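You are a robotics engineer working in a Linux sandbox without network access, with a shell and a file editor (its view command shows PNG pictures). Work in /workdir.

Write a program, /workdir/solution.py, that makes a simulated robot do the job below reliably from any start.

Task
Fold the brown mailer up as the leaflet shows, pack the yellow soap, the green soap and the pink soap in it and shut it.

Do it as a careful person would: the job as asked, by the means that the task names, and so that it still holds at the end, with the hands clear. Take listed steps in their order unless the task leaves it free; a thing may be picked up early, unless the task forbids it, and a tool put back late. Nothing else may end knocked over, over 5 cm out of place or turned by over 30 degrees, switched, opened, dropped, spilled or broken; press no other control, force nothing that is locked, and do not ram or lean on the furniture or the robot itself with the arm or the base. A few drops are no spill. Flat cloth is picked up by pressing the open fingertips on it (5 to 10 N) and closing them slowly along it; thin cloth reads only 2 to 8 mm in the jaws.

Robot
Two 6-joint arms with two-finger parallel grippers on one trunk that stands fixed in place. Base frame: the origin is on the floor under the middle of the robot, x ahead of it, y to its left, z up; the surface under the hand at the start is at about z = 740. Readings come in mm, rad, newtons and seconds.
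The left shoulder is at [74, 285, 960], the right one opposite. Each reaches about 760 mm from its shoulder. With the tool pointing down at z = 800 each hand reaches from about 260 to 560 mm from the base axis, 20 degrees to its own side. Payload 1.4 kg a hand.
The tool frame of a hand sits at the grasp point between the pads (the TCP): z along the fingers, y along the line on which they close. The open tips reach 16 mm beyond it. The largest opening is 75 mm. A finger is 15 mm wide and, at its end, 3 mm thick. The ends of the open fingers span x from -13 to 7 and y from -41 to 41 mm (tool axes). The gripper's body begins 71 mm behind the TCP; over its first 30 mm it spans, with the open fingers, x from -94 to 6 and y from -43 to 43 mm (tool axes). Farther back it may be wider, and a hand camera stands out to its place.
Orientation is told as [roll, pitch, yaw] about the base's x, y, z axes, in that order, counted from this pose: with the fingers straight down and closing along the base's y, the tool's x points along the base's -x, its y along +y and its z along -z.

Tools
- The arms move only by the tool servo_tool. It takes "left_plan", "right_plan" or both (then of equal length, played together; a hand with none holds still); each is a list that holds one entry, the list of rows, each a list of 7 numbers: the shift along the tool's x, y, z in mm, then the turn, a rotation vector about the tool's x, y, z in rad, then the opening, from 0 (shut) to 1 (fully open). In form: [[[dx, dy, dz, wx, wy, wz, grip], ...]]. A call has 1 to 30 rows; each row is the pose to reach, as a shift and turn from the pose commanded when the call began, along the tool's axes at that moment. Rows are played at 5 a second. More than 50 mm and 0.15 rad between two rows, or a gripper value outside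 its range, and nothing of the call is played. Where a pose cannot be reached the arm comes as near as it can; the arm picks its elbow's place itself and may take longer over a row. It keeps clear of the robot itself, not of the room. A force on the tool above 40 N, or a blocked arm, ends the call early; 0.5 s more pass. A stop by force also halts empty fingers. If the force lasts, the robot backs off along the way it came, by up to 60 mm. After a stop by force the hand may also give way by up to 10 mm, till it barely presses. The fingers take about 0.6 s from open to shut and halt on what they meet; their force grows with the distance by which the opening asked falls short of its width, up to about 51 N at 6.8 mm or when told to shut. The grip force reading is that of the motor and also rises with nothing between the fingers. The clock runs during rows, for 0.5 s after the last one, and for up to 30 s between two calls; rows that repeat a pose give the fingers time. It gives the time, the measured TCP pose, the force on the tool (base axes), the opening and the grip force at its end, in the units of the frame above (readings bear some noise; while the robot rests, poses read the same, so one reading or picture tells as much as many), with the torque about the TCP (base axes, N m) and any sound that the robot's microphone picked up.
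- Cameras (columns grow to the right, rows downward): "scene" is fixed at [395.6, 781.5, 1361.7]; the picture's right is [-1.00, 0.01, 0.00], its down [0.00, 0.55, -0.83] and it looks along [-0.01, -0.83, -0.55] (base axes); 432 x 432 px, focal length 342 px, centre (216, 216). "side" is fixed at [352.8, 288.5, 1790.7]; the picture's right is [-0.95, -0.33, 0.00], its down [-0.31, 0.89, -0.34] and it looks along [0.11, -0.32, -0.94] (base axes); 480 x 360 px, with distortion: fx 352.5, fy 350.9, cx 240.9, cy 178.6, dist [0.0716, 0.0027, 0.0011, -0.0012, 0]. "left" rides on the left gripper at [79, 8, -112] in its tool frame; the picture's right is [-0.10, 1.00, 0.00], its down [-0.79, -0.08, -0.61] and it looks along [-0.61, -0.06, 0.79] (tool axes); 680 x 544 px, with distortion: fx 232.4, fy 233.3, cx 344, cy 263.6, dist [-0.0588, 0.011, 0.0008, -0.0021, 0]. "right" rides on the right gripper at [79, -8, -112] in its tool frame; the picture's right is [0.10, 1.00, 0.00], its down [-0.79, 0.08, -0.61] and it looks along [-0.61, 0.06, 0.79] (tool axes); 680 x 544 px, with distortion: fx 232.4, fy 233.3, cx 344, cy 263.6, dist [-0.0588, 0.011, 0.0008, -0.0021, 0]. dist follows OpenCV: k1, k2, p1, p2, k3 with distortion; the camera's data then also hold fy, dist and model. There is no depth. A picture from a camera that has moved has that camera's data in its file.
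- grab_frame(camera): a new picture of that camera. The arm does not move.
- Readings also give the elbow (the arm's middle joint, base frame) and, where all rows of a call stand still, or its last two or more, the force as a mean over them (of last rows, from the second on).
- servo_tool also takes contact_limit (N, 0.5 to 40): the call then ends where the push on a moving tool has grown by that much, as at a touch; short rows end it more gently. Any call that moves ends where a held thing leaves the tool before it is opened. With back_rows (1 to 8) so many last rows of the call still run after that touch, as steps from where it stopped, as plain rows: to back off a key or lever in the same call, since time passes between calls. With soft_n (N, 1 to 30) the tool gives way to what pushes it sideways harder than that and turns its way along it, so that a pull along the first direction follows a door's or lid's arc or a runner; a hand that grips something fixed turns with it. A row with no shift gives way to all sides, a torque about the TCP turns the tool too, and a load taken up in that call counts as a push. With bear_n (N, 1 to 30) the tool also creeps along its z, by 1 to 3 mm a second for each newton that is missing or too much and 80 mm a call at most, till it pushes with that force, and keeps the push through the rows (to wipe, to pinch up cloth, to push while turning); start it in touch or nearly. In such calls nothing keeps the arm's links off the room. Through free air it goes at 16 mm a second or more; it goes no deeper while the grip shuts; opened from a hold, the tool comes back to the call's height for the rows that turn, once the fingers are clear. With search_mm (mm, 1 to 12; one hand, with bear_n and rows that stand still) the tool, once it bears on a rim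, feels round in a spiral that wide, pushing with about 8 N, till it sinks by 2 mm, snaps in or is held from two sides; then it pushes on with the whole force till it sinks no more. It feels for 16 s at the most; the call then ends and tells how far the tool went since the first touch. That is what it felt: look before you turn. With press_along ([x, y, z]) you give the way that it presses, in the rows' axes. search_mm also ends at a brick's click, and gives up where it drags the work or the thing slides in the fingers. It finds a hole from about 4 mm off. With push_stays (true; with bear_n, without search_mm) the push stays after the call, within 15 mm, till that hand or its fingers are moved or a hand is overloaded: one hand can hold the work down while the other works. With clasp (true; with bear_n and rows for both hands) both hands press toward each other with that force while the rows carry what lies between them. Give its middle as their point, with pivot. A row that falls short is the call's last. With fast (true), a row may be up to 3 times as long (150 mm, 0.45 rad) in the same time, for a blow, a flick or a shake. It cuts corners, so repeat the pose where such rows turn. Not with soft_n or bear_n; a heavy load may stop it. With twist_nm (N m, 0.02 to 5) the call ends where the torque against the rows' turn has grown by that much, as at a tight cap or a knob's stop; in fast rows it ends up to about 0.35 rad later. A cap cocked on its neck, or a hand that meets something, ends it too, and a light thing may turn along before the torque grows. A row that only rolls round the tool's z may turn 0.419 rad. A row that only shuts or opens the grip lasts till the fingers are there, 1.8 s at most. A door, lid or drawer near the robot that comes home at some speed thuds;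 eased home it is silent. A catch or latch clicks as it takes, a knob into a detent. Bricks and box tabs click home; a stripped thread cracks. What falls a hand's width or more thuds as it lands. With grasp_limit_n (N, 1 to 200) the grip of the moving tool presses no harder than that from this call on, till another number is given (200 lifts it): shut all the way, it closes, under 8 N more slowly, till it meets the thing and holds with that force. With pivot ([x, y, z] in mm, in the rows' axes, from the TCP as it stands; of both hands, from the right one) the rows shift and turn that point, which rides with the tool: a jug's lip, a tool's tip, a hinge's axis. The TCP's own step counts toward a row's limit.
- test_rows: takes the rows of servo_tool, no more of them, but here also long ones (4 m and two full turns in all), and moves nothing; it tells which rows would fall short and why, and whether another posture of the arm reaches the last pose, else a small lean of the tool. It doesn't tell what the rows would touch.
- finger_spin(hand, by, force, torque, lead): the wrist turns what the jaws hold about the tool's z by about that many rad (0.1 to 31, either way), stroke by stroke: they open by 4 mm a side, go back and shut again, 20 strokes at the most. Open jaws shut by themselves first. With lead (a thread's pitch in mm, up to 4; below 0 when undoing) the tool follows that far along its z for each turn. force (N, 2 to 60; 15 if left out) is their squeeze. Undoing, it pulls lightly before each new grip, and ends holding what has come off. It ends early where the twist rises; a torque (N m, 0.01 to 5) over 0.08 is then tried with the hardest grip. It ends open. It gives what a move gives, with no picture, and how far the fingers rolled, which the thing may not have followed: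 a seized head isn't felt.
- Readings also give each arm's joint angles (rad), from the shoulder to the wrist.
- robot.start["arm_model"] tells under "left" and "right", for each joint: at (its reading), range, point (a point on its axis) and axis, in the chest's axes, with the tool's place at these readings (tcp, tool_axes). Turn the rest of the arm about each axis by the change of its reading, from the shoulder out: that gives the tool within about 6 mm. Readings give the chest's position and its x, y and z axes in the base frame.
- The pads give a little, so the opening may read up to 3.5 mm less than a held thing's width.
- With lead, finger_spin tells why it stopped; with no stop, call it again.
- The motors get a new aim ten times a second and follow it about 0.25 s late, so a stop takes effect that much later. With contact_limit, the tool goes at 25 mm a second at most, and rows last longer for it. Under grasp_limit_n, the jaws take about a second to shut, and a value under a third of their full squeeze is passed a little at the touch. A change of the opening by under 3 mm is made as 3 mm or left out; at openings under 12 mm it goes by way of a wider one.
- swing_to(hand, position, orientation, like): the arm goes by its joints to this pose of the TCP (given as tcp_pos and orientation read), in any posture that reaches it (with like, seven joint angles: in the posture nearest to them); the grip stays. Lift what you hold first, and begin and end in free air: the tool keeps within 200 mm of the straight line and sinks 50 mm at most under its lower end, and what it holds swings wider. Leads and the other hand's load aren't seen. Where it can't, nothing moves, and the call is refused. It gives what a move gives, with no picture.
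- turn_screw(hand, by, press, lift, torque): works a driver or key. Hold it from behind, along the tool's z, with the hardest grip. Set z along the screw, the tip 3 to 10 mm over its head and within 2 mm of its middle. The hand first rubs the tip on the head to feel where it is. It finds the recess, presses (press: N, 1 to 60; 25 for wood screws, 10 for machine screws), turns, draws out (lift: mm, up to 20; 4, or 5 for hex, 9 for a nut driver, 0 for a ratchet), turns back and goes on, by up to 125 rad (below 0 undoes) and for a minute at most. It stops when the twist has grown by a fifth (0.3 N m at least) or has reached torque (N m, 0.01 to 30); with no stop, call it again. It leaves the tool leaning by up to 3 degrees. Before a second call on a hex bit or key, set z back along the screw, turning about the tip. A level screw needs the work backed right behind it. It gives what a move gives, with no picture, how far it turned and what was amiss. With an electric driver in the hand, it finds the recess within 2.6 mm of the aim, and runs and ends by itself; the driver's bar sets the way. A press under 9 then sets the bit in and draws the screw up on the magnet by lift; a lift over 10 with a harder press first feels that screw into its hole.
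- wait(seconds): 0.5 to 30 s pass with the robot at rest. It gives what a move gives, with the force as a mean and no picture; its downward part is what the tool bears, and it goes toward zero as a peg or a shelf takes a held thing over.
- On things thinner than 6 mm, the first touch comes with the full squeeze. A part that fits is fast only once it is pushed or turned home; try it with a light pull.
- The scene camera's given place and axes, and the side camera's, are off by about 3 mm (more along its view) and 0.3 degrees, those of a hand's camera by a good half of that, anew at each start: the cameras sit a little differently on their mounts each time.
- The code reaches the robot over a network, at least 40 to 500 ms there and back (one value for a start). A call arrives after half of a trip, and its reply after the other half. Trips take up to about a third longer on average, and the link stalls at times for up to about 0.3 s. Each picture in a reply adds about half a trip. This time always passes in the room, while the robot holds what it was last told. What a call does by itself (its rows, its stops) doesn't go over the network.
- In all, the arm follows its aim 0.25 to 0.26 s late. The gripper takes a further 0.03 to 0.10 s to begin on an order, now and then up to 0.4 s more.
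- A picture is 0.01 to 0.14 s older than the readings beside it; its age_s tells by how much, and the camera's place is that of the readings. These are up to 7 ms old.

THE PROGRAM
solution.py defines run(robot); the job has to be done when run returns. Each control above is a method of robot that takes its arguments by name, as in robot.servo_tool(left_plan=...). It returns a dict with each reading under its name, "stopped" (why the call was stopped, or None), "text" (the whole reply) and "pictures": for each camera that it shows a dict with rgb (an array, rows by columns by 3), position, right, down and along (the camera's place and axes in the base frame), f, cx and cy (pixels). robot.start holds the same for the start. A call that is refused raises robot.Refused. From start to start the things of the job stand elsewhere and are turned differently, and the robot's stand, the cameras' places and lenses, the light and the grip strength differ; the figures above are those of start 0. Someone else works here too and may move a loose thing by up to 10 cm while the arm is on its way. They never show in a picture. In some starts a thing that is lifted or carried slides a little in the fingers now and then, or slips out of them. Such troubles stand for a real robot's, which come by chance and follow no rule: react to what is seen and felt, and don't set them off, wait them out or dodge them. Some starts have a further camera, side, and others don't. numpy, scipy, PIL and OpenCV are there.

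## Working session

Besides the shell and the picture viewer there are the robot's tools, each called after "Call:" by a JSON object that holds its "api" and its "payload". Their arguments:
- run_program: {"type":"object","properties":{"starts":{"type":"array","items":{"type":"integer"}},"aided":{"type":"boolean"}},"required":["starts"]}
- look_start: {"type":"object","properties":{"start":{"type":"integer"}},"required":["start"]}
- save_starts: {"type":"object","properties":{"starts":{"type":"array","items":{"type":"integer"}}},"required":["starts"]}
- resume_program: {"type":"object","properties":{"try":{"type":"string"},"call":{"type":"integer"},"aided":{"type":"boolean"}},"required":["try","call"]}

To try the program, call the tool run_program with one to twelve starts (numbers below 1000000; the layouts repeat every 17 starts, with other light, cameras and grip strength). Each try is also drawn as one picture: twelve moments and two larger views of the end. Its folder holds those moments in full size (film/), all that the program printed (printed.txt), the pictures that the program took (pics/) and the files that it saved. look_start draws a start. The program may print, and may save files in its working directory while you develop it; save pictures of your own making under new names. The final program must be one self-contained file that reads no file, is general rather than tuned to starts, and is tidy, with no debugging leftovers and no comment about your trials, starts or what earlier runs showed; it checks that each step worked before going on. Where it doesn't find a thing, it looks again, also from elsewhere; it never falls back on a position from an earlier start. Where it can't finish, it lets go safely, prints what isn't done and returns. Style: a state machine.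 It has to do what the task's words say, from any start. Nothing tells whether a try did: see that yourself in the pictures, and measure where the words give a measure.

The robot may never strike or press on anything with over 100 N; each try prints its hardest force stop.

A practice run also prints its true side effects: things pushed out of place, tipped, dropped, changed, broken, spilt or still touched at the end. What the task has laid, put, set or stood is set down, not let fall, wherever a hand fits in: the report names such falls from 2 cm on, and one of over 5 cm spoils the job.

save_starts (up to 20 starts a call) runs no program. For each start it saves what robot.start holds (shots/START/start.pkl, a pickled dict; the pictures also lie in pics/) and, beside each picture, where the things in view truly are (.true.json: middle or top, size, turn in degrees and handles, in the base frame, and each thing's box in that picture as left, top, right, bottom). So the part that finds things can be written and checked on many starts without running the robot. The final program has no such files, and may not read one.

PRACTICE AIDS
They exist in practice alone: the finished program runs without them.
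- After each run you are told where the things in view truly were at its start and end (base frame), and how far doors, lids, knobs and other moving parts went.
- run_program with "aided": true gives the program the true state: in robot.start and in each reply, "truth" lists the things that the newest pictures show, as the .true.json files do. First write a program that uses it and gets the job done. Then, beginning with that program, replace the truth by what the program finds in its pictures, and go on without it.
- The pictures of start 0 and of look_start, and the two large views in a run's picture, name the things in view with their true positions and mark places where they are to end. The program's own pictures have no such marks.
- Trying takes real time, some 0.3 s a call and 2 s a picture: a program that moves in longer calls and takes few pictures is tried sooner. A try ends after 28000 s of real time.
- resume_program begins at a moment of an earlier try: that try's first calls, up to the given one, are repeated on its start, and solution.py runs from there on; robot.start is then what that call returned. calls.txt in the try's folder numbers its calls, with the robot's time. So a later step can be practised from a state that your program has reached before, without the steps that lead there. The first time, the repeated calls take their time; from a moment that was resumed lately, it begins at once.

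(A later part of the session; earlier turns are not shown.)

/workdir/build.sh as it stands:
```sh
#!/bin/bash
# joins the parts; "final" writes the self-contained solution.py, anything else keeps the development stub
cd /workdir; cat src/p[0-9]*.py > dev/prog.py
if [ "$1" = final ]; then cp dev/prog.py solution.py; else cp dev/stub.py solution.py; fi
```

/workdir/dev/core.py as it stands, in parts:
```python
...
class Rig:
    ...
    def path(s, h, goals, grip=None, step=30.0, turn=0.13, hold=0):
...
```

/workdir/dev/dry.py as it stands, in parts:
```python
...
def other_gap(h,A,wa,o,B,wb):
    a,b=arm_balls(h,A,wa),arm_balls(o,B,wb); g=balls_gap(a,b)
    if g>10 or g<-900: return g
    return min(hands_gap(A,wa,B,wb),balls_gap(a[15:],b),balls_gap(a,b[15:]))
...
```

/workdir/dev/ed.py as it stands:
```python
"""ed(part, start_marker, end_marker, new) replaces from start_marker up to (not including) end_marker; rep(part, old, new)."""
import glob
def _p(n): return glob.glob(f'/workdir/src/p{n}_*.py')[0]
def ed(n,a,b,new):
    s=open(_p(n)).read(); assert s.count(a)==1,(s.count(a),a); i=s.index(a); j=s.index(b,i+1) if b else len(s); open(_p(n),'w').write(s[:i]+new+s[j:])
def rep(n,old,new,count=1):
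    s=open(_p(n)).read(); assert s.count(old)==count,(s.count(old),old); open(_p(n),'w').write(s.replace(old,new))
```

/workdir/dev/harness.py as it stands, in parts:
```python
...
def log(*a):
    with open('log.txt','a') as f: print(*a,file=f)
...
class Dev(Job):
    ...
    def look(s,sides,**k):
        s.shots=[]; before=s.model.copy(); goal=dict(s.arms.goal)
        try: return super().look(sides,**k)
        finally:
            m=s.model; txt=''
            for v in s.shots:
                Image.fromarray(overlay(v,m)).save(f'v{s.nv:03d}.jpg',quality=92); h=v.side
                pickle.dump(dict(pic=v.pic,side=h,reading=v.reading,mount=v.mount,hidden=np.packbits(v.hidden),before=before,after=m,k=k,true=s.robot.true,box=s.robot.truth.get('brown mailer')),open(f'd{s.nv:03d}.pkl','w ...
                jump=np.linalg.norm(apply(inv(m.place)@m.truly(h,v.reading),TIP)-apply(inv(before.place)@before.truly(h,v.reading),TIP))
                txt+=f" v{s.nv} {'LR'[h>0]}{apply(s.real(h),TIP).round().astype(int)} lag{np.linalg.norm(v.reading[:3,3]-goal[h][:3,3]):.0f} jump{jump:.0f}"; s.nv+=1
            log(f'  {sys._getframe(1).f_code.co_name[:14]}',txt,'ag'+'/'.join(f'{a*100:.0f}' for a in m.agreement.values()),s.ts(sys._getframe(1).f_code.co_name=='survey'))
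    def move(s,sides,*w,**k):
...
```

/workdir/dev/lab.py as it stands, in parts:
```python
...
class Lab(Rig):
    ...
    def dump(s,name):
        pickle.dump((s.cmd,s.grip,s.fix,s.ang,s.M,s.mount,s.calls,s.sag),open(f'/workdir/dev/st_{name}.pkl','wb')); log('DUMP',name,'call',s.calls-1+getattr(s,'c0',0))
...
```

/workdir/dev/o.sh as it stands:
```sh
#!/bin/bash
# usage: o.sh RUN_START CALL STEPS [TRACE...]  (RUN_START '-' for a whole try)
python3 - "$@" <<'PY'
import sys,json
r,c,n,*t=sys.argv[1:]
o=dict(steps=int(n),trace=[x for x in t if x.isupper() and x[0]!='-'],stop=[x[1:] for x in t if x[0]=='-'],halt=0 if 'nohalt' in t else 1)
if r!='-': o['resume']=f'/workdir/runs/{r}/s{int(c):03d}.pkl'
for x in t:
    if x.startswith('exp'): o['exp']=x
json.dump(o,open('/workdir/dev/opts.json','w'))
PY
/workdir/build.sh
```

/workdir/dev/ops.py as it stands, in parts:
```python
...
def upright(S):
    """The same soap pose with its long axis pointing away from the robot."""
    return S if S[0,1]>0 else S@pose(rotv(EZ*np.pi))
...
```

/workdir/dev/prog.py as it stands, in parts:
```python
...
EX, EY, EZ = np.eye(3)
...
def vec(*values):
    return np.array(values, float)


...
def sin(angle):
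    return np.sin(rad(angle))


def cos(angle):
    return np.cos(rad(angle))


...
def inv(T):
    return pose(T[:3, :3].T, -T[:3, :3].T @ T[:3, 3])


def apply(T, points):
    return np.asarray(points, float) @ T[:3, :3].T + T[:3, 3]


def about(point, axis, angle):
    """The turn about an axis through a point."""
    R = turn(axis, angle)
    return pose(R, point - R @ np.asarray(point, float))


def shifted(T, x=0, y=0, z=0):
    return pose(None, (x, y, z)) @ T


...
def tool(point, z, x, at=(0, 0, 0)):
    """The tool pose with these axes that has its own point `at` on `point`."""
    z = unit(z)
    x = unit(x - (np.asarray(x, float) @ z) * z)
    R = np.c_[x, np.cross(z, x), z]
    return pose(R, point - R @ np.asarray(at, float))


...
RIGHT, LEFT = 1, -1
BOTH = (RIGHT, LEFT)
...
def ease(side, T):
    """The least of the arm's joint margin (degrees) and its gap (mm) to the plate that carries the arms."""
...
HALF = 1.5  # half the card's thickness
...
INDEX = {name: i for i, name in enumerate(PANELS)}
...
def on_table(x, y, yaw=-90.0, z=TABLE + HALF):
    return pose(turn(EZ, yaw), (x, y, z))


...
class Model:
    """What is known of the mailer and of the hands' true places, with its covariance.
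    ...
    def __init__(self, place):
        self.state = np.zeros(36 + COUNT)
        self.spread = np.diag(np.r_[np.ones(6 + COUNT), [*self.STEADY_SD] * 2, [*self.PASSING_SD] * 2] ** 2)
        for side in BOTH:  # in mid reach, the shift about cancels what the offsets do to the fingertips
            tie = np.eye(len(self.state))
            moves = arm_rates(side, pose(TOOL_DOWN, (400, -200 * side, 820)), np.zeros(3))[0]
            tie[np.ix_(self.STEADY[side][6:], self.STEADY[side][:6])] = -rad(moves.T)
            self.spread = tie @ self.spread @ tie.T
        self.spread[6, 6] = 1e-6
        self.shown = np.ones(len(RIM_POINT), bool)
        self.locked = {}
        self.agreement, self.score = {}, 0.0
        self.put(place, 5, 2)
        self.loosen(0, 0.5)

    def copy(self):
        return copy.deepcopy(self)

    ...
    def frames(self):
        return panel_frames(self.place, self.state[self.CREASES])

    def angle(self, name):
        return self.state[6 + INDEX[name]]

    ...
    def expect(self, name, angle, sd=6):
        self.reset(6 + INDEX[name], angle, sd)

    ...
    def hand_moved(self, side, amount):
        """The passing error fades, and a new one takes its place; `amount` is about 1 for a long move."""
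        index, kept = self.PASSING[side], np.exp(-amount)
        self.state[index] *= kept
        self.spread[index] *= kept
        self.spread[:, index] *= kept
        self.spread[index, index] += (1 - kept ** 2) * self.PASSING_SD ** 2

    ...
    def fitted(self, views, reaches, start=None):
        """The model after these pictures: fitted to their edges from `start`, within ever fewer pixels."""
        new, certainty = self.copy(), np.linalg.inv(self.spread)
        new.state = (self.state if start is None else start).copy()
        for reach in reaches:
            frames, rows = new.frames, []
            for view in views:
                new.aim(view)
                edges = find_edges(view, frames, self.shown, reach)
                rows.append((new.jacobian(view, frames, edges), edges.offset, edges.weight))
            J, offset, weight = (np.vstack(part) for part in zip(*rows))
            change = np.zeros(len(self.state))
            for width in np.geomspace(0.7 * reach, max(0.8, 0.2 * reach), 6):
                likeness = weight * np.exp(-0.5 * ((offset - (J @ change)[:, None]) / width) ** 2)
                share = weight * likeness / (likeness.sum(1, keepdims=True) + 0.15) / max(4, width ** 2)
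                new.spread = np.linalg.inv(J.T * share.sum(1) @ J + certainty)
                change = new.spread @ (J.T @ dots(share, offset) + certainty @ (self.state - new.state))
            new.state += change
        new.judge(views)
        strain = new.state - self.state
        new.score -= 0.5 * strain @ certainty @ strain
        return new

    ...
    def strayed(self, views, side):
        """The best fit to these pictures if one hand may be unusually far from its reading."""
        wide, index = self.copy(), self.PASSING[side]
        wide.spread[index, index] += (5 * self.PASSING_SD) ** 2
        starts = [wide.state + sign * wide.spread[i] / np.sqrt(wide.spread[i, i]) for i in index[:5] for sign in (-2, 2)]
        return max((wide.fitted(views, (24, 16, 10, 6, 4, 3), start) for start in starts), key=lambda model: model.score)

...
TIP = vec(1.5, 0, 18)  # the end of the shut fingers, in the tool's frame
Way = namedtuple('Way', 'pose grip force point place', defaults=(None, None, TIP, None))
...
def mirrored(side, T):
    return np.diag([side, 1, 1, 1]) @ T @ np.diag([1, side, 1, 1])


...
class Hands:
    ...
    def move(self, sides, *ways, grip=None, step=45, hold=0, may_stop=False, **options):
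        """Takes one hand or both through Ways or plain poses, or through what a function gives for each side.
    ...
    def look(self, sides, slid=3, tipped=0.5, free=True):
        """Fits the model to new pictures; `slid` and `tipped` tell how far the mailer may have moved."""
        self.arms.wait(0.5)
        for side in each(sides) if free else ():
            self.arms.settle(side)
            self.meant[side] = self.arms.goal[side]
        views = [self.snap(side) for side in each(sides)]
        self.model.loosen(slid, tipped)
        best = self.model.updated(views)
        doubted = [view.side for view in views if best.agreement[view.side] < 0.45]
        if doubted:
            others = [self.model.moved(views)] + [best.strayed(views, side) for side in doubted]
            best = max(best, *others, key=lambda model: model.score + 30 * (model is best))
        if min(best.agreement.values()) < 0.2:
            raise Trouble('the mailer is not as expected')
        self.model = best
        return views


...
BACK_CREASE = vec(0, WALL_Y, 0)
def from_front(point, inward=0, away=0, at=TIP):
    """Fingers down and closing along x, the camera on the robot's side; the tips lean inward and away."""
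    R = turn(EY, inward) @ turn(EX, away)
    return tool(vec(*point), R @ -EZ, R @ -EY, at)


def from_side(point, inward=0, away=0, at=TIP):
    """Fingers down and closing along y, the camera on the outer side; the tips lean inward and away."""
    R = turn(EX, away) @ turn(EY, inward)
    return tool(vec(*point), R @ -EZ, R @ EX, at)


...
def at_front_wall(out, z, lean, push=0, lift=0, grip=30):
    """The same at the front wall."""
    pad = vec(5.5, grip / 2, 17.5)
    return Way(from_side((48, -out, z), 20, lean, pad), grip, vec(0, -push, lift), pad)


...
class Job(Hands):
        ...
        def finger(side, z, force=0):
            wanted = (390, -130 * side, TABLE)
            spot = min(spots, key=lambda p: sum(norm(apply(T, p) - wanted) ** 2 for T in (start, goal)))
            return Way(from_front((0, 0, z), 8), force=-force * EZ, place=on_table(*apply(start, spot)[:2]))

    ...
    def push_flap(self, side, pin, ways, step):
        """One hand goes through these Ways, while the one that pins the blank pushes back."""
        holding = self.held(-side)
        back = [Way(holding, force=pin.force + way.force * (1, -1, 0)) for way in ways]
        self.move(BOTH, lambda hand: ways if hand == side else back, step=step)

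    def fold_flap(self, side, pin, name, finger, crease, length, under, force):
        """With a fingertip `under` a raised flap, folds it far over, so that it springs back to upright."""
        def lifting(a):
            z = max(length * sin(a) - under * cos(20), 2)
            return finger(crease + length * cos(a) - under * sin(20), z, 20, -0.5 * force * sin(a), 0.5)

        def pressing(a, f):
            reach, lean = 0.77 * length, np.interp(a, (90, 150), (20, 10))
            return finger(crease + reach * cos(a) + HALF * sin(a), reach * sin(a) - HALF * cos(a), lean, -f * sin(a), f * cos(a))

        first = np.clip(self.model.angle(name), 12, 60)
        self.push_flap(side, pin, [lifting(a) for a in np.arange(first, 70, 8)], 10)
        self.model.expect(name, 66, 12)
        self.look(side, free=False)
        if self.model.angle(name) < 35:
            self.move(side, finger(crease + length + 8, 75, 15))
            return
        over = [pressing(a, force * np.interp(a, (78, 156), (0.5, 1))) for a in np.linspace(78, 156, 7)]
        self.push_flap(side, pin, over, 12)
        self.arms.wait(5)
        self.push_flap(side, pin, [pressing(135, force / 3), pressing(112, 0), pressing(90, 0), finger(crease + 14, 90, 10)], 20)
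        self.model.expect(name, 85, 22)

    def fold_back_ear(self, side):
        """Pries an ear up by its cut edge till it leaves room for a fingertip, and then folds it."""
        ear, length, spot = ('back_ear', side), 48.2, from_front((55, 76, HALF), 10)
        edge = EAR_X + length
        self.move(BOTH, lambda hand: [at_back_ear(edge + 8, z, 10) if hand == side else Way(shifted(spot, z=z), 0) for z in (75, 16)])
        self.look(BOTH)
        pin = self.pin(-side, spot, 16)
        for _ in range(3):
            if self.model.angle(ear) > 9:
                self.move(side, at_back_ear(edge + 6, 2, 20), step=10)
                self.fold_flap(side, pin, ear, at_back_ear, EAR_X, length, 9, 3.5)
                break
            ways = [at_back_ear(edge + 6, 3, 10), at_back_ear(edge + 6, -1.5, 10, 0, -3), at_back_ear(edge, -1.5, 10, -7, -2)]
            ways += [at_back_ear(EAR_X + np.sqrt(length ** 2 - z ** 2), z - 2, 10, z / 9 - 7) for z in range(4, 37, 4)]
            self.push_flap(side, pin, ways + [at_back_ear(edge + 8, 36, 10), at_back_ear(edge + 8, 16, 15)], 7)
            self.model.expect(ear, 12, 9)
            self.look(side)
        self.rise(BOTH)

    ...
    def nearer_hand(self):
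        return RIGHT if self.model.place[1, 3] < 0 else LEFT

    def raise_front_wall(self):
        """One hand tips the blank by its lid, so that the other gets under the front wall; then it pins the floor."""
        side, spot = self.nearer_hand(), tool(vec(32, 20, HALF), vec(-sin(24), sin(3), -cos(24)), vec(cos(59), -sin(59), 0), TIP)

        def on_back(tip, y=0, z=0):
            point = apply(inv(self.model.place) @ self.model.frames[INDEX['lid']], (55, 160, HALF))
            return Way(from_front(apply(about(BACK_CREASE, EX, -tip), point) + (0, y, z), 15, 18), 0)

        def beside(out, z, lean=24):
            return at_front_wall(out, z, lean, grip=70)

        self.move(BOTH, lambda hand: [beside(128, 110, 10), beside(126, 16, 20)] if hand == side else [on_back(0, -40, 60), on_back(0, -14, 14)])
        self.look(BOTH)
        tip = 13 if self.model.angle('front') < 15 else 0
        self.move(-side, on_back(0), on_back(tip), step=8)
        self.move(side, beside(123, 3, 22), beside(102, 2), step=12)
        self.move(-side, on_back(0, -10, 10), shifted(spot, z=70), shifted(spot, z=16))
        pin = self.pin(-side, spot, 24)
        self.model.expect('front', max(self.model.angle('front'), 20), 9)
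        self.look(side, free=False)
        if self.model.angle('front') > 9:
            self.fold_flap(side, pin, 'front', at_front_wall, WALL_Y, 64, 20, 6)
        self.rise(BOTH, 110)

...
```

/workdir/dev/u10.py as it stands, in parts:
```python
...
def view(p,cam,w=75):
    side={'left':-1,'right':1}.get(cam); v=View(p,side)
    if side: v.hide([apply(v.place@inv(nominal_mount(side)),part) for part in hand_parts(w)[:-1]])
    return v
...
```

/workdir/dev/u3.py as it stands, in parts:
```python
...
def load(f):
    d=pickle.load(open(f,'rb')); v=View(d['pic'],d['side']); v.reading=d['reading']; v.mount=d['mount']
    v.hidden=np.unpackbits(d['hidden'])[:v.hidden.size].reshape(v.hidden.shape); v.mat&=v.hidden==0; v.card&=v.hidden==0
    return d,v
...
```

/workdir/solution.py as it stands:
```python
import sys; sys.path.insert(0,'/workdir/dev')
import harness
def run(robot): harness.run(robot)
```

```bash
cd /workdir; cat > tmp/e.py <<'E'
import sys; sys.path[:0]=['/workdir/dev']
from ed import *
ed(6,"    def fold_flap(self","        over = [pressing",'''    def fold_flap(self, side, pin, name, finger, crease, length, force, slant, lowest):
        """With a fingertip under a raised flap, folds it far over, so that it springs back to upright.

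        The finger begins with this slant, and its tip no lower than `lowest`.
        """
        def lifting(a):
            lean = np.interp(a, (35, 70), (slant, 20))
            under = min((length * sin(a) - lowest) / cos(lean), 0.42 * length)
            return finger(crease + length * cos(a) - under * sin(lean), length * sin(a) - under * cos(lean), lean, -0.7 * force, 1)

        def pressing(a, f):
            reach, lean = 0.77 * length, np.interp(a, (90, 150), (20, 10))
            return finger(crease + reach * cos(a) + HALF * sin(a), reach * sin(a) - HALF * cos(a), lean, -f * sin(a), f * cos(a))

        first = np.clip(self.model.angle(name), 12, 60)
        self.push_flap(side, pin, [lifting(a) for a in np.arange(first, 70, 6)], 10)
        self.model.expect(name, 50, 25)
        self.look(side, free=False)
        if self.model.angle(name) < 35:
            self.move(side, finger(crease + length + 8, 75, 15))
            return
''')
rep(6,"EAR_X, length, 9, 3.5)","EAR_X, length, 3.5, 20, 2)")
rep(6,"WALL_Y, 64, 20, 6)","WALL_Y, 64, 6, 30, 7)")
rep(6,"        def beside(out, z, lean=24):","        def beside(out, z, lean):")
rep(6,"self.move(side, beside(123, 3, 22), beside(102, 2), step=12)","self.move(side, beside(116, 9, 24), beside(96, 7, 30), step=14)")
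rep(6,"beside(126, 16, 20)]","beside(128, 18, 20)]")
rep(6,"max(self.model.angle('front'), 20), 9)","max(self.model.angle('front'), 22), 11)")
E
python3 tmp/e.py; dev/o.sh 086_start3 135 4 FRONT_WALL
```

```text
(no output)
```

Call:
{"api": "resume_program", "payload": {"try": "086_start3", "call": 135, "aided": true}}

```text
start 3: the program ran to its end; ended at 394 s after 84 calls; force stops 0; side effects: none; picture: runs/092_start3/film.png
truly, at the start (base frame, mm): brown mailer middle [288.0, -18.0, 741.0], turned -116.0 degrees; yellow soap middle [309.0, 285.0, 748.0], turned -110.0 degrees; brown mailer inside top [292.0, -20.0, 743.0], turned -116.0 degrees; green soap middle [285.0, -373.0, 748.0], turned -63.0 degrees; pink soap middle [374.0, -386.0, 748.0], turned -96.0 degrees; brown mailer front wall middle [214.0, 18.0, 741.0], turned to 0.0 degrees (shut 90.0, open 0.0); brown mailer right lid wing middle [389.0, -188.0, 741.0], turned to 0.0 degrees (shut 90.0, open 0.0); brown mailer back wall middle [363.0, -54.0, 741.0], turned to -0.0 degrees (shut 90.0, open 0.0); brown mailer left front ear middle [265.0, 123.0, 741.0], turned to -0.0 degrees (shut 90.0, open 0.0); brown mailer left outer wall middle [344.0, 99.0, 741.0], turned to -0.0 degrees (shut 90.0, open 0.0); brown mailer right back ear middle [311.0, -159.0, 741.0], turned to 0.0 degrees (shut 90.0, open 0.0); brown mailer left back ear middle [413.0, 53.0, 741.0], turned to 0.0 degrees (shut 90.0, open 0.0); brown mailer right front ear middle [164.0, -89.0, 741.0], turned to -0.0 degrees (shut 90.0, open 0.0); brown mailer left wall top middle [359.0, 131.0, 741.0], turned to -0.0 degrees (shut 90.0, open 0.0); brown mailer right outer wall middle [232.0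, -135.0, 741.0], turned to -0.0 degrees (shut 90.0, open 0.0); brown mailer right inner wall middle [202.0, -197.0, 741.0], turned to -0.0 degrees (shut 90.0, open 0.0)
truly, at the end (base frame, mm): brown mailer middle [438.0, -19.0, 741.0], turned -78.0 degrees; yellow soap middle [309.0, 285.0, 748.0], turned -110.0 degrees; brown mailer inside top [442.0, -18.0, 743.0], turned -78.0 degrees; green soap middle [285.0, -373.0, 748.0], turned -63.0 degrees; pink soap middle [374.0, -386.0, 748.0], turned -96.0 degrees; brown mailer left front ear middle [376.0, 83.0, 772.0], turned to 39.9 degrees (shut 90.0, open 0.0); brown mailer right front ear middle [427.0, -115.0, 773.0], turned to 98.5 degrees (shut 90.0, open 0.0); brown mailer left back ear middle [474.0, 86.0, 779.0], turned to 90.1 degrees (shut 90.0, open 0.0); brown mailer left outer wall middle [410.0, 108.0, 742.0], turned to 0.3 degrees (shut 90.0, open 0.0); brown mailer left wall top middle [403.0, 142.0, 742.0], turned to 0.3 degrees (shut 90.0, open 0.0); brown mailer front wall middle [386.0, -30.0, 773.0], turned to 86.5 degrees (shut 90.0, open 0.0); brown mailer left inner wall middle [396.0, 176.0, 742.0], turned to -0.0 degrees (shut 90.0, open 0.0); brown mailer right outer wall middle [465.0, -146.0, 742.0], turned to 0.2 degrees (shut 90.0, open 0.0); brown mailer right wall top middle [473.0, -180.0, 742.0], turned to 0.1 degrees (shut 90.0, open 0.0); brown mailer right back ear middle [514.0, -99.0, 779.0], turned to 89.8 degrees (shut 90.0, open 0.0); brown mailer left lid wing middle [545.0, 117.0, 819.0], turned to 0.0 degrees (shut 90.0, open 0.0)
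truly, parts that move: brown mailer front wall turns from 90 (shut) to 0 (open) degrees: 0 at the start, 0 to 147.2 on the way, 86.5 at the end; brown mailer right lid wing turns from 90 (shut) to 0 (open) degrees: 0 at the start, 0 to 0 on the way, 0 at the end; brown mailer back wall turns from 90 (shut) to 0 (open) degrees: -0 at the start, -0 to 46.4 on the way, 44.8 at the end; brown mailer left front ear turns from 90 (shut) to 0 (open) degrees: -0 at the start, -28.3 to 70.7 on the way, 39.9 at the end; brown mailer left outer wall turns from 90 (shut) to 0 (open) degrees: -0 at the start, -0 to 0.8 on the way, 0.3 at the end; brown mailer right back ear turns from 90 (shut) to 0 (open) degrees: 0 at the start, 0 to 89.8 on the way, 89.8 at the end; brown mailer left back ear turns from 90 (shut) to 0 (open) degrees: 0 at the start, 0 to 90.1 on the way, 90.1 at the end; brown mailer right front ear turns from 90 (shut) to 0 (open) degrees: -0 at the start, -28.3 to 168.4 on the way, 98.5 at the end
fold_front_ear: stopped in row 2 (right hand): the held thing left the tool; the commanded pose is now the measured one
```

```bash
cd /workdir; cat runs/092_start3/log.txt | cut -c1-170
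```

```text
== FRONT_WALL [] call 135 t=238
     L1484 v0 R[  54 -105   28] F[0 1 1] w71 L[ 54 110  95] F[ 3 -5  0] w0 box(402,-24,-91) beL=90 back=46 beR=90
  raise_front_wa  v1 R[ 50 -93  29] lag2 jump5 v2 L[ 52 113  93] lag3 jump3 ag64/70 box(402,-24,-91)
     L1487 v3 L[ 55 140  62] F[ 3 -8  0] w0 box(404,-24,-91) tilt12
     L1488 v4 R[ 46 -69  24] F[-1  1  2] w71 box(404,-24,-91) tilt12
     L1489 v5 L[32 17 17] F[0 1 1] w0 box(403,-24,-91) tilt10
     L1381 v6 L[33 19 -1] F[ 0 -1 17] w0 box(403,-25,-90) front=15
  raise_front_wa  v7 R[ 47 -75  20] lag8 jump4 ag67 box(403,-25,-90)
     L1388 v8 R[ 63 -65  33] F[ 5 -9  0] w31 L[34 21 -1] F[ 0  3 17] w0 box(421,-27,-81) front=30
  fold_flap  v9 R[ 47 -91  32] lag32 jump30 ag53 box(421,-27,-81) front=30~59
     L1388 v10 R[44 18 31] F[ 2 -5 20] w30 L[36 28 -1] F[ 0  3 18] w0 box(430,-28,-77) front=145 feR=-21 feL=-21
     L1388 v11 R[ 41 -37  95] F[ 0  0 -2] w30 L[36 29  0] F[ 1  0 18] w0 box(430,-28,-77) front=86 feL=-12 feR=-12
     L1442 v12 R[ 41 -34 110] F[-1  0 -3] w30 L[ 33  35 112] F[ 0  1 -1] w0 box(430,-27,-77)
     L1270 v13 R[167 -33 165] F[ 1  3 -1] w75 L[161 -19 169] F[ 0  4 -1] w74 box(430,-27,-77)
  survey  v14 R[149 -91 165] lag1 jump60 v15 L[168 -14 169] lag1 jump9 ag52/71 box(430,-27,-77) feL=-12~-1 beL=90 feR=-12~4 beR=90
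== CENTRE [False] call 166 t=291
  centre  v16 R[150 -19  22] lag2 jump0 v17 L[159  -8  23] lag2 jump2 ag51/64 box(430,-27,-77) feL=-12~-1 feR=-12~4
  centre  v18 R[150 -26   0] lag19 jump5 v19 L[160  -7   1] lag4 jump1 ag47/66 box(415,-24,-84) feL=-12~-1 feR=-12~4
  centre  v20 R[149 -28   0] lag20 jump2 v21 L[159  -4   1] lag5 jump3 ag45/65 box(404,-26,-89) feL=-12~-2 feR=-12~4
  survey  v22 R[159 -33 176] lag5 jump4 v23 L[162 -23 169] lag2 jump2 ag57/68 box(404,-26,-89) feL=-12~-5 beL=90 feR=-12~-1 beR=90
== FRONT_EAR [1] call 184 t=321
  fold_front_ear  v24 L[ 89 -59  76] lag2 jump2 ag64 box(404,-26,-89) feR=-12~-1
  fold_front_ear  v25 R[129 -86  71] lag2 jump3 ag61 box(407,-27,-89) front=90 feR=-12~-1
  survey  v26 R[159 -31 170] lag1 jump2 v27 L[159 -22 172] lag1 jump1 ag57/70 box(407,-27,-89) feL=-12 beL=90 feR=98~91 beR=90
== FRONT_EAR [-1] call 203 t=359
  fold_front_ear  v28 R[ 93 -49  78] lag4 jump3 ag62 box(407,-27,-89) front=86 feR=98~93
  fold_front_ear  v29 L[123 -95  74] lag2 jump7 ag70 box(410,-25,-90) front=93 feR=109~93
     > 218 stopped in row 2 (right hand): the held thing left the tool; the commanded pose is now the measured one
  !! TROUBLE Trouble('stopped in row 2 (right hand): the held thing left the tool; the commanded pose is now the measured one') [1516, 1022]
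   box(438,-19,-78) feL=40 feR=98 front=86
stopped
```

```bash
cd /workdir; cat > dev/exp3.py <<'E'
from harness import *
def go(s):
    s.state='X'; s.opts['trace']=['X']; side=RIGHT; X=30; self=s
    def finger(out,z,lean,push=0,lift=0,grip=30):
        pad=vec(5.5,grip/2,17.5); return Way(from_side((X,-out,z),20,lean,pad),grip,vec(0,-push,lift),pad)
    spot=tool(vec(14,10,HALF),vec(-sin(28),sin(3),-cos(28)),vec(cos(59),-sin(59),0),TIP)
    def on_back(tip,y=0,z=0):
        point=apply(inv(self.model.place)@self.model.frames[INDEX['lid']],(55,160,HALF))
        return Way(from_front(apply(about(BACK_CREASE,EX,-tip),point)+(0,y,z),15,18),0)
    beside=lambda out,z,lean,push=0: finger(out,z,lean,push,0,70)
    s.opts['trace']=[]
    s.move(BOTH,lambda hand:[beside(128,110,10),beside(128,18,20)] if hand==side else [on_back(0,-40,60),on_back(0,-14,14)]); s.look(BOTH)
    s.move(-side,on_back(0),on_back(13),step=8); s.opts['trace']=['X']
    s.move(side,beside(116,9,24),beside(93,7,30),step=14)
    s.move(-side,on_back(0,-10,10),shifted(spot,z=70),shifted(spot,z=14))
    pin=Way(shifted(spot,z=-1),force=-24*EZ)
    s.move(BOTH,lambda h:[beside(93,7,30,-1),beside(93,7,30,-3.5)] if h==side else [Way(shifted(spot,z=4)),Way(pin.pose,force=vec(0,-3.5,-24))],step=7)
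    s.model.expect('front',24,9); s.look(side,free=False)
    first=s.model.angle('front'); under=(64*sin(first)-7)/cos(30); log('under',under)
    def lifting(a):
        lean=np.interp(a,(35,70),(30,20))
        return finger(51.5+64*cos(a)-under*sin(lean),64*sin(a)-under*cos(lean),lean,-3.5,1.5)
    for a in np.arange(first,70,12): s.push_flap(side,pin,[lifting(a),lifting(a+6)],10)
E
dev/o.sh 086_start3 135 1 exp3
```

```text
(no output)
```

Call:
{"api": "resume_program", "payload": {"try": "086_start3", "call": 135, "aided": true}}

```text
start 3: the program ran to its end; ended at 267 s after 21 calls; force stops 0; side effects: order box is still touched; order box front is still touched; picture: runs/093_start3/film.png
truly, at the start (base frame, mm): brown mailer middle [288.0, -18.0, 741.0], turned -116.0 degrees; yellow soap middle [309.0, 285.0, 748.0], turned -110.0 degrees; brown mailer inside top [292.0, -20.0, 743.0], turned -116.0 degrees; green soap middle [285.0, -373.0, 748.0], turned -63.0 degrees; pink soap middle [374.0, -386.0, 748.0], turned -96.0 degrees; brown mailer front wall middle [214.0, 18.0, 741.0], turned to 0.0 degrees (shut 90.0, open 0.0); brown mailer right lid wing middle [389.0, -188.0, 741.0], turned to 0.0 degrees (shut 90.0, open 0.0); brown mailer back wall middle [363.0, -54.0, 741.0], turned to -0.0 degrees (shut 90.0, open 0.0); brown mailer left front ear middle [265.0, 123.0, 741.0], turned to -0.0 degrees (shut 90.0, open 0.0); brown mailer left outer wall middle [344.0, 99.0, 741.0], turned to -0.0 degrees (shut 90.0, open 0.0); brown mailer right back ear middle [311.0, -159.0, 741.0], turned to 0.0 degrees (shut 90.0, open 0.0); brown mailer left back ear middle [413.0, 53.0, 741.0], turned to 0.0 degrees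 (shut 90.0, open 0.0); brown mailer right front ear middle [164.0, -89.0, 741.0], turned to -0.0 degrees (shut 90.0, open 0.0); brown mailer left wall top middle [359.0, 131.0, 741.0], turned to -0.0 degrees (shut 90.0, open 0.0); brown mailer right outer wall middle [232.0, -135.0, 741.0], turned to -0.0 degrees (shut 90.0, open 0.0); brown mailer right inner wall middle [202.0, -197.0, 741.0], turned to -0.0 degrees (shut 90.0, open 0.0)
truly, at the end (base frame, mm): brown mailer middle [404.0, -25.0, 741.0], turned -90.0 degrees; yellow soap middle [309.0, 285.0, 748.0], turned -110.0 degrees; brown mailer inside top [408.0, -25.0, 743.0], turned -90.0 degrees; green soap middle [285.0, -373.0, 748.0], turned -63.0 degrees; pink soap middle [374.0, -386.0, 748.0], turned -96.0 degrees; brown mailer front wall middle [339.0, -25.0, 769.0], turned to 63.4 degrees (shut 90.0, open 0.0); brown mailer back wall middle [478.0, -25.0, 764.0], turned to 46.1 degrees (shut 90.0, open 0.0); brown mailer left back ear middle [460.0, 70.0, 779.0], turned to 90.1 degrees (shut 90.0, open 0.0); brown mailer right front ear middle [340.0, -143.0, 768.0], turned to 0.1 degrees (shut 90.0, open 0.0); brown mailer left outer wall middle [404.0, 105.0, 742.0], turned to 0.5 degrees (shut 90.0, open 0.0); brown mailer left front ear middle [339.0, 92.0, 768.0], turned to 0.4 degrees (shut 90.0, open 0.0); brown mailer right back ear middle [461.0, -120.0, 779.0], turned to 89.8 degrees (shut 90.0, open 0.0); brown mailer right outer wall middle [405.0, -155.0, 742.0], turned to 0.5 degrees (shut 90.0, open 0.0); brown mailer lid middle [535.0, -24.0, 822.0], turned to -1.2 degrees (shut 90.0, open 0.0); brown mailer left wall top middle [404.0, 140.0, 742.0], turned to 0.1 degrees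 (shut 90.0, open 0.0); brown mailer right wall top middle [405.0, -190.0, 742.0], turned to -0.0 degrees (shut 90.0, open 0.0)
truly, parts that move: brown mailer front wall turns from 90 (shut) to 0 (open) degrees: 0 at the start, 0 to 63.4 on the way, 63.4 at the end; brown mailer right lid wing turns from 90 (shut) to 0 (open) degrees: 0 at the start, 0 to 0 on the way, 0 at the end; brown mailer back wall turns from 90 (shut) to 0 (open) degrees: -0 at the start, -0 to 46.4 on the way, 46.1 at the end; brown mailer left front ear turns from 90 (shut) to 0 (open) degrees: -0 at the start, -0 to 0.4 on the way, 0.4 at the end; brown mailer left outer wall turns from 90 (shut) to 0 (open) degrees: -0 at the start, -0 to 0.8 on the way, 0.5 at the end; brown mailer right back ear turns from 90 (shut) to 0 (open) degrees: 0 at the start, 0 to 89.8 on the way, 89.8 at the end; brown mailer left back ear turns from 90 (shut) to 0 (open) degrees: 0 at the start, 0 to 90.1 on the way, 90.1 at the end; brown mailer right front ear turns from 90 (shut) to 0 (open) degrees: -0 at the start, -0 to 0.1 on the way, 0.1 at the end
```

```bash
cd /workdir; cat runs/093_start3/log.txt | cut -c1-170
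```

```text
  go  v0 R[ 32 -93  29] lag2 jump6 v1 L[ 52 113  93] lag3 jump3 ag63/71 box(402,-24,-91) back=46 beL=90 beR=90
     L14 v2 R[ 28 -66  25] F[0 0 3] w71 box(404,-24,-91) tilt12
     L15 v3 L[14  7 15] F[0 0 2] w0 box(404,-24,-91) tilt11
     L17 v4 R[ 30 -63  24] F[-1 -2 -2] w71 L[15  6 -1] F[ 0  0 18] w0 box(403,-25,-90) front=24
  go  v5 R[ 28 -67  22] lag10 jump5 ag65 box(403,-25,-90)
under 21.06004167583474
     L1388 v6 R[ 30 -82  21] F[ 0  0 -9] w30 L[18  4 -2] F[-2  1 19] w0 box(404,-25,-90) front=29
     L1388 v7 R[ 31 -75  31] F[ 1 -2 -6] w30 L[18  4 -1] F[ 1  2 19] w0 box(404,-25,-90) front=41
     L1388 v8 R[ 31 -68  38] F[ 0 -2 -7] w30 L[18  4 -1] F[-1  1 19] w0 box(404,-25,-90) front=51
     L1388 v9 R[ 31 -58  43] F[ 3 -5 -1] w30 L[18  4 -1] F[-1  1 20] w0 box(404,-25,-90) front=63
```

```bash
cd /workdir; sed -n 1,200p dev/dry2.py | cut -c1-210
```

```text
import sys; sys.path[:0]=['/workdir/dev','/workdir']
import plan,dry as olddry,model as old,tools,collections
from prog import *
import prog
from u1 import key,short
H={1:'right',-1:'left'}
class Fake:
    class Refused(Exception): pass
    def __init__(s,st):
        s.T={h:pose(Rotation.from_euler('xyz',st[H[h]+'_orientation']).as_matrix()@TOOL_DOWN,st[H[h]+'_tcp_pos']) for h in BOTH}; s.w={h:75 for h in BOTH}; s.t=0; s.rep=collections.OrderedDict(); s.lim=200; s.s
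    def reply(s):
        r=dict(text='heard: click',stopped=None,time_s=s.t)
        for h in BOTH: r.update({H[h]+'_tcp_pos':s.T[h][:3,3],H[h]+'_orientation':Rotation.from_matrix(s.T[h][:3,:3]@TOOL_DOWN).as_euler('xyz'),H[h]+'_gripper_width':max(s.w[h],42) if s.lim==10 else s.w[h]})
        return r
    def wait(s,seconds): s.t+=seconds; return s.reply()
    def swing_to(s,hand,position,orientation,like): s.T[1 if hand=='right' else -1]=pose(Rotation.from_euler('xyz',orientation).as_matrix()@TOOL_DOWN,position); return s.reply()
    def servo_tool(s,left_plan=None,right_plan=None,grasp_limit_n=None,**k):
        s.lim=grasp_limit_n or s.lim
        P={h:p[0] for h,p in ((-1,left_plan),(1,right_plan)) if p}; T0=dict(s.T); n=len(next(iter(P.values()))); s.n+=1
        f=sys._getframe()
        while not (f.f_code.co_filename.endswith('prog.py') and f.f_code.co_qualname.startswith('Job') and f.f_code.co_name not in ('push_flap','rise','wings','bend','pin')): f=f.f_back
        worst=s.rep.setdefault((f.f_lineno,f.f_code.co_name),{}); m=s.job.model; M=m.place; ang=rad([m.angle(key(n)) for n in old.NAMES])
        for i in range(n):
            for h,p in P.items():
                T=T0[h]@pose(rotv(p[i][3:6]),p[i][:3]); d,a=apart(T,s.T[h]); assert d<50 and a<8.59,(d,a); s.T[h]=T; s.w[h]=p[i][6]*75
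            if i%3 and i<n-1: continue
            for h in P:
                vals=dict(marg=arm_angles(h,s.T[h])[1],plate=plan.body_gap(plan.arm_balls(H[h],s.T[h],s.w[h])))
                if s.full:
                    r=plan.gaps(H[h],inv(M)@s.T[h],s.w[h],ang,M,tipfree=1)
                    vals|=dict(low=r['low'],other=olddry.other_gap(H[h],s.T[h],s.w[h],H[-h],s.T[-h],s.w[-h]),**dict(zip(old.NAMES,r['per'])))
                for k_,v in vals.items(): worst[k_]=min(worst.get(k_,999),v)
        s.t+=n*.2+.7; s.frames.append((f.f_lineno,ang,[(inv(M)@s.T[h],s.w[h]) for h in BOTH]))
        return s.reply()
class Dry(Job):
    looks=0
    def look(s,sides,**k): s.looks+=len(each(sides)); return []
    def fixed_views(s): return s.views
    def snap(s,side): return s.views[-1]
    def note_soaps(s,views):
        for n in s.true:
            if n not in s.packed: s.soaps[n]=s.true[n]
    def rise(s,sides,z=90):
        if sys._getframe(1).f_code.co_name=='move_soap': l=sys._getframe(1).f_locals; s.true[l['name']]=l['spot']; s.notes.append((l['name'][0],l['soap'][:2,3].round(),l['spot'][:2,3].round(),round(l['merit'](l
        super().rise(sides,z)
    def find(s):
        T=tools.truth(s.k); m=T['brown mailer']; s.views=[s.view_of(p,{'left':-1,'right':1}.get(c)) for c,p in s.robot.start['pictures'].items()]
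        for v,p in zip(s.views,s.robot.start['pictures'].values()): v.place=View(p).place
        for side in BOTH: s.arms.swing(side, s.for_arm(side, Way(shifted(READY, 30, z=30), place=on_table(*HOME)))[0])
        s.model=Model(on_table(*m['centre'][:2],m['yaw'])); s.true={n:on_table(*T[n+' soap']['centre'][:2],T[n+' soap']['yaw'],740) for n in SOAP_HUES}
        s.note_soaps([]); s.choose_home(s.views); s.found=True
        edge=min(x for x in range(100,500,5) if on_mat(s.views,patch(x,0,0,330))>.15); s.notes=[s.first_home[:2,3].round(),'edge',edge]
def go(k,full):
    f=Fake(tools.start(k)); f.full=full; j=f.job=Dry(f); j.k=k; j.run(); print(k,*j.notes,f't={f.t:.0f} calls={f.n} looks={j.looks}'); return f
if __name__=='__main__':
    full=sys.argv[1]=='full'; ks=[int(a) for a in sys.argv[2:]] or range(17); reps=[go(k,full).rep for k in ks]; src=open('/workdir/dev/prog.py').read().split('\n')
    for key_ in sorted({k for r in reps for k in r}):
        out=[]
        for k in dict.fromkeys(x for r in reps for x in r.get(key_,{})):
            v={s:round(r[key_][k]) for s,r in zip(ks,reps) if key_ in r and r[key_][k]<(6 if k in('marg','plate','low','other') else 2)}
            if v: out.append(f'{k}:{v if k in("marg","plate") and len(v)<6 else min(v.values())}')
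        if out: print(*key_,' '.join(out))
```

```bash
cd /workdir; cat > dev/u13.py <<'E'
import sys; sys.path[:0]=['/workdir/dev','/workdir']
import dry as olddry
from prog import *
P=on_table(405,0)
def B(X,inw,a):
    reach,lean=49,np.interp(a,(90,150),(20,10)); pad=vec(5.5,15,17.5)
    return P@from_side((X,-(51.5+reach*cos(a)),reach*sin(a)),inw,lean,pad)
def A(X,Y,l,az,aw=3): return P@mirrored(-1,tool(vec(X,Y,HALF),vec(-sin(l),sin(aw),-cos(l)),vec(cos(az),-sin(az),0),TIP))
g=lambda b,a: round(olddry.other_gap('right',b,30,'left',a,0))
print('old',[g(B(48,20,a),A(32,20,24,59)) for a in (90,120,156)], ease(-1,A(32,20,24,59)))
for XB,inw in ((30,20),(34,28),(40,28),(34,34)):
  for XA,l in ((14,28),(14,34),(20,30)):
    for az,Y in ((59,10),(59,25)):
      print(XB,inw,XA,l,az,Y,[g(B(XB,inw,a),A(XA,Y,l,az)) for a in (90,120,156)],round(ease(-1,A(XA,Y,l,az))),min(round(ease(1,B(XB,inw,a))) for a in (70,156)))
E
python3 dev/u13.py
```

```text
old [54, 30, 6] 59.85726446651806
30 20 14 28 59 10 [27, 12, -9] 65 51
30 20 14 28 59 25 [36, 17, -3] 62 51
30 20 14 34 59 10 [36, 19, -2] 60 51
30 20 14 34 59 25 [45, 26, 3] 60 51
30 20 20 30 59 10 [35, 17, -4] 63 51
30 20 20 30 59 25 [43, 24, 1] 63 51
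34 28 14 28 59 10 [36, 24, 3] 65 43
34 28 14 28 59 25 [45, 28, 9] 62 43
34 28 14 34 59 10 [45, 33, 11] 60 43
34 28 14 34 59 25 [53, 38, 13] 60 43
34 28 20 30 59 10 [45, 31, 9] 63 43
34 28 20 30 59 25 [52, 37, 11] 63 43
40 28 14 28 59 10 [41, 28, 6] 65 42
40 28 14 28 59 25 [49, 34, 12] 62 42
40 28 14 34 59 10 [51, 37, 14] 60 42
40 28 14 34 59 25 [58, 43, 18] 60 42
40 28 20 30 59 10 [50, 35, 12] 63 42
40 28 20 30 59 25 [57, 41, 16] 63 42
34 34 14 28 59 10 [40, 29, 12] 65 39
34 34 14 28 59 25 [48, 34, 14] 62 39
34 34 14 34 59 10 [49, 36, 18] 60 39
34 34 14 34 59 25 [56, 42, 24] 60 39
34 34 20 30 59 10 [48, 37, 16] 63 39
34 34 20 30 59 25 [55, 43, 22] 63 39
```

```bash
cd /workdir; cat > tmp/e.py <<'E'
import sys; sys.path[:0]=['/workdir/dev']
from ed import *
rep(5,"    return Way(from_side((48, -out, z), 20, lean, pad), grip, vec(0, -push, lift), pad)","    return Way(from_side((32, -out, z), np.interp(out, (35, 65), (30, 20)), lean, pad), grip, vec(0, -push, lift), pad)")
ed(6,"    def fold_flap(self","        def pressing(a, f)",'''    def fold_flap(self, side, pin, name, finger, crease, length, force, slant, lowest):
        """With a fingertip under a raised flap, folds it far over, so that it springs back to upright.

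        The finger begins with this slant, and with its tip at the height `lowest`.
        """
        first = np.clip(self.model.angle(name), 12, 60)
        under = np.clip((length * sin(first) - lowest) / cos(slant), 9, 0.36 * length)

        def lifting(a):
            lean = np.interp(a, (35, 70), (slant, 20))
            z = max(length * sin(a) - under * cos(lean), lowest)
            return finger(crease + length * cos(a) - under * sin(lean), z, lean, -0.6 * force, 0.25 * force)

''')
rep(6,"        first = np.clip(self.model.angle(name), 12, 60)\n        self.push_flap(side, pin, [lifting(a) for a in np.arange(first, 70, 6)], 10)","        self.push_flap(side, pin, [lifting(a) for a in np.linspace(first, 70, 10)], 10)")
ed(6,"        side, spot = self.nearer_hand(), tool(","        def on_back","""        side, spot = self.nearer_hand(), tool(vec(14, 14, HALF), vec(-sin(32), sin(3), -cos(32)), vec(cos(59), -sin(59), 0), TIP)
        pin = Way(shifted(spot, z=-1), force=-24 * EZ)

""")
ed(6,"        def beside(out, z, lean):","        self.move(BOTH, lambda hand: [beside","""        def beside(out, z, lean, push=0):
            return at_front_wall(out, z, lean, push, grip=70)

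""")
ed(6,"        self.move(side, beside(116, 9, 24)","        self.look(side, free=False)","""        self.move(side, beside(116, 9, 24), beside(93, 7, 30), step=14)
        self.move(-side, on_back(0, -10, 10), shifted(spot, z=70), shifted(spot, z=14))
        self.move(BOTH, lambda hand: [beside(93, 7, 30, -1), beside(93, 7, 30, -3.5)] if hand == side
                  else [shifted(spot, z=4), Way(pin.pose, force=pin.force - 3.5 * EY)], step=7)
        self.model.expect('front', max(self.model.angle('front'), 24), 11)
""")
rep(3,"""        for side in BOTH:
            self.hand_moved(side, 0.02)
""","""        for side in BOTH:
            self.hand_moved(side, 0.02)
            self.unlearn(side, 0.004)

    def unlearn(self, side, share):
        \"\"\"Doubts a hand's steady error again, by this share of the doubt that there was at first.\"\"\"
        block = np.ix_(self.STEADY[side], self.STEADY[side])
        self.spread[block] += share * self.first_spread[block]
""")
rep(3,"        self.spread[6, 6] = 1e-6\n","        self.spread[6, 6] = 1e-6\n        self.first_spread = self.spread.copy()\n")
rep(3,"        wide.spread[index, index] += (5 * self.PASSING_SD) ** 2\n","        wide.spread[index, index] += (5 * self.PASSING_SD) ** 2\n        wide.unlearn(side, 0.3)\n")
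rep(3,"        new.score -= 0.5 * strain @ certainty @ strain\n","        new.strain = strain @ certainty @ strain\n        new.score -= 0.5 * new.strain\n")
rep(3,"        self.agreement, self.score = {}, 0.0\n        self.put","        self.agreement, self.score, self.strain = {}, 0.0, 0.0\n        self.put")
rep(4,"if best.agreement[view.side] < 0.45]","if best.agreement[view.side] < 0.5 or best.strain > 60]")
E
python3 tmp/e.py; sed -i "s/'ag'+'\/'.join(f'{a\*100:.0f}' for a in m.agreement.values()),/'ag'+'\/'.join(f'{a*100:.0f}' for a in m.agreement.values())+f' st{m.strain:.0f}',/" dev/harness.py
python3 - <<'E'
import sys,pickle; sys.path[:0]=['/workdir/dev']
import os; os.system('/workdir/build.sh')
import prog
f='/workdir/runs/086_start3/s135.pkl'; d=pickle.load(open(f,'rb')); d['model'].first_spread=prog.Model(prog.on_table(400,0)).first_spread; pickle.dump(d,open(f,'wb'))
E
dev/o.sh 086_start3 135 5 FRONT_EAR
```

```text
(no output)
```

Call:
{"api": "resume_program", "payload": {"try": "086_start3", "call": 135, "aided": true}}

```text
start 3: the program ran to its end; ended at 421 s after 101 calls; force stops 0; side effects: order box left back ear is still touched; order box right side is still touched; order box right inner is still touched; picture: runs/094_start3/film.png
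truly, at the start (base frame, mm): brown mailer middle [288.0, -18.0, 741.0], turned -116.0 degrees; yellow soap middle [309.0, 285.0, 748.0], turned -110.0 degrees; brown mailer inside top [292.0, -20.0, 743.0], turned -116.0 degrees; green soap middle [285.0, -373.0, 748.0], turned -63.0 degrees; pink soap middle [374.0, -386.0, 748.0], turned -96.0 degrees; brown mailer front wall middle [214.0, 18.0, 741.0], turned to 0.0 degrees (shut 90.0, open 0.0); brown mailer right lid wing middle [389.0, -188.0, 741.0], turned to 0.0 degrees (shut 90.0, open 0.0); brown mailer back wall middle [363.0, -54.0, 741.0], turned to -0.0 degrees (shut 90.0, open 0.0); brown mailer left front ear middle [265.0, 123.0, 741.0], turned to -0.0 degrees (shut 90.0, open 0.0); brown mailer left outer wall middle [344.0, 99.0, 741.0], turned to -0.0 degrees (shut 90.0, open 0.0); brown mailer right back ear middle [311.0, -159.0, 741.0], turned to 0.0 degrees (shut 90.0, open 0.0); brown mailer left back ear middle [413.0, 53.0, 741.0], turned to 0.0 degrees (shut 90.0, open 0.0); brown mailer right front ear middle [164.0, -89.0, 741.0], turned to -0.0 degrees (shut 90.0, open 0.0); brown mailer left wall top middle [359.0, 131.0, 741.0], turned to -0.0 degrees (shut 90.0, open 0.0); brown mailer right outer wall middle [232.0, -135.0, 741.0], turned to -0.0 degrees (shut 90.0, open 0.0); brown mailer right inner wall middle [202.0, -197.0, 741.0], turned to -0.0 degrees (shut 90.0, open 0.0)
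truly, at the end (base frame, mm): brown mailer middle [411.0, -23.0, 741.0], turned -88.0 degrees; yellow soap middle [309.0, 285.0, 748.0], turned -110.0 degrees; brown mailer inside top [415.0, -22.0, 743.0], turned -88.0 degrees; green soap middle [285.0, -373.0, 748.0], turned -63.0 degrees; pink soap middle [374.0, -386.0, 748.0], turned -96.0 degrees; brown mailer right inner wall middle [413.0, -113.0, 776.0], turned to 108.1 degrees (shut 90.0, open 0.0); brown mailer right outer wall middle [413.0, -121.0, 773.0], turned to 89.8 degrees (shut 90.0, open 0.0); brown mailer left back ear middle [437.0, 73.0, 771.0], turned to 89.1 degrees (shut 90.0, open 0.0); brown mailer right front ear middle [383.0, -119.0, 773.0], turned to 89.5 degrees (shut 90.0, open 0.0); brown mailer right wall top middle [413.0, -118.0, 806.0], turned to 69.5 degrees (shut 90.0, open 0.0); brown mailer right back ear middle [442.0, -117.0, 771.0], turned to 89.5 degrees (shut 90.0, open 0.0); brown mailer left front ear middle [377.0, 67.0, 773.0], turned to 100.0 degrees (shut 90.0, open 0.0); brown mailer left outer wall middle [407.0, 107.0, 742.0], turned to 0.6 degrees (shut 90.0, open 0.0); brown mailer left lid wing middle [459.0, 89.0, 854.0], turned to 0.0 degrees (shut 90.0, open 0.0); brown mailer left wall top middle [406.0, 142.0, 742.0], turned to 0.2 degrees (shut 90.0, open 0.0); brown mailer right lid wing middle [466.0, -131.0, 854.0], turned to 0.0 degrees (shut 90.0, open 0.0)
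truly, parts that move: brown mailer front wall turns from 90 (shut) to 0 (open) degrees: 0 at the start, 0 to 148.7 on the way, 87 at the end; brown mailer right lid wing turns from 90 (shut) to 0 (open) degrees: 0 at the start, 0 to 0 on the way, 0 at the end; brown mailer back wall turns from 90 (shut) to 0 (open) degrees: -0 at the start, -0 to 84.3 on the way, 84.3 at the end; brown mailer left front ear turns from 90 (shut) to 0 (open) degrees: -0 at the start, -34.6 to 171.3 on the way, 100 at the end; brown mailer left outer wall turns from 90 (shut) to 0 (open) degrees: -0 at the start, -0 to 12.8 on the way, 0.6 at the end; brown mailer right back ear turns from 90 (shut) to 0 (open) degrees: 0 at the start, 0 to 94.1 on the way, 89.5 at the end; brown mailer left back ear turns from 90 (shut) to 0 (open) degrees: 0 at the start, 0 to 90.1 on the way, 89.1 at the end; brown mailer right front ear turns from 90 (shut) to 0 (open) degrees: -0 at the start, -34.6 to 171.2 on the way, 89.5 at the end
roll_side_wall: stopped in row 3 (right hand): the held thing left the tool; the commanded pose is now the measured one
```

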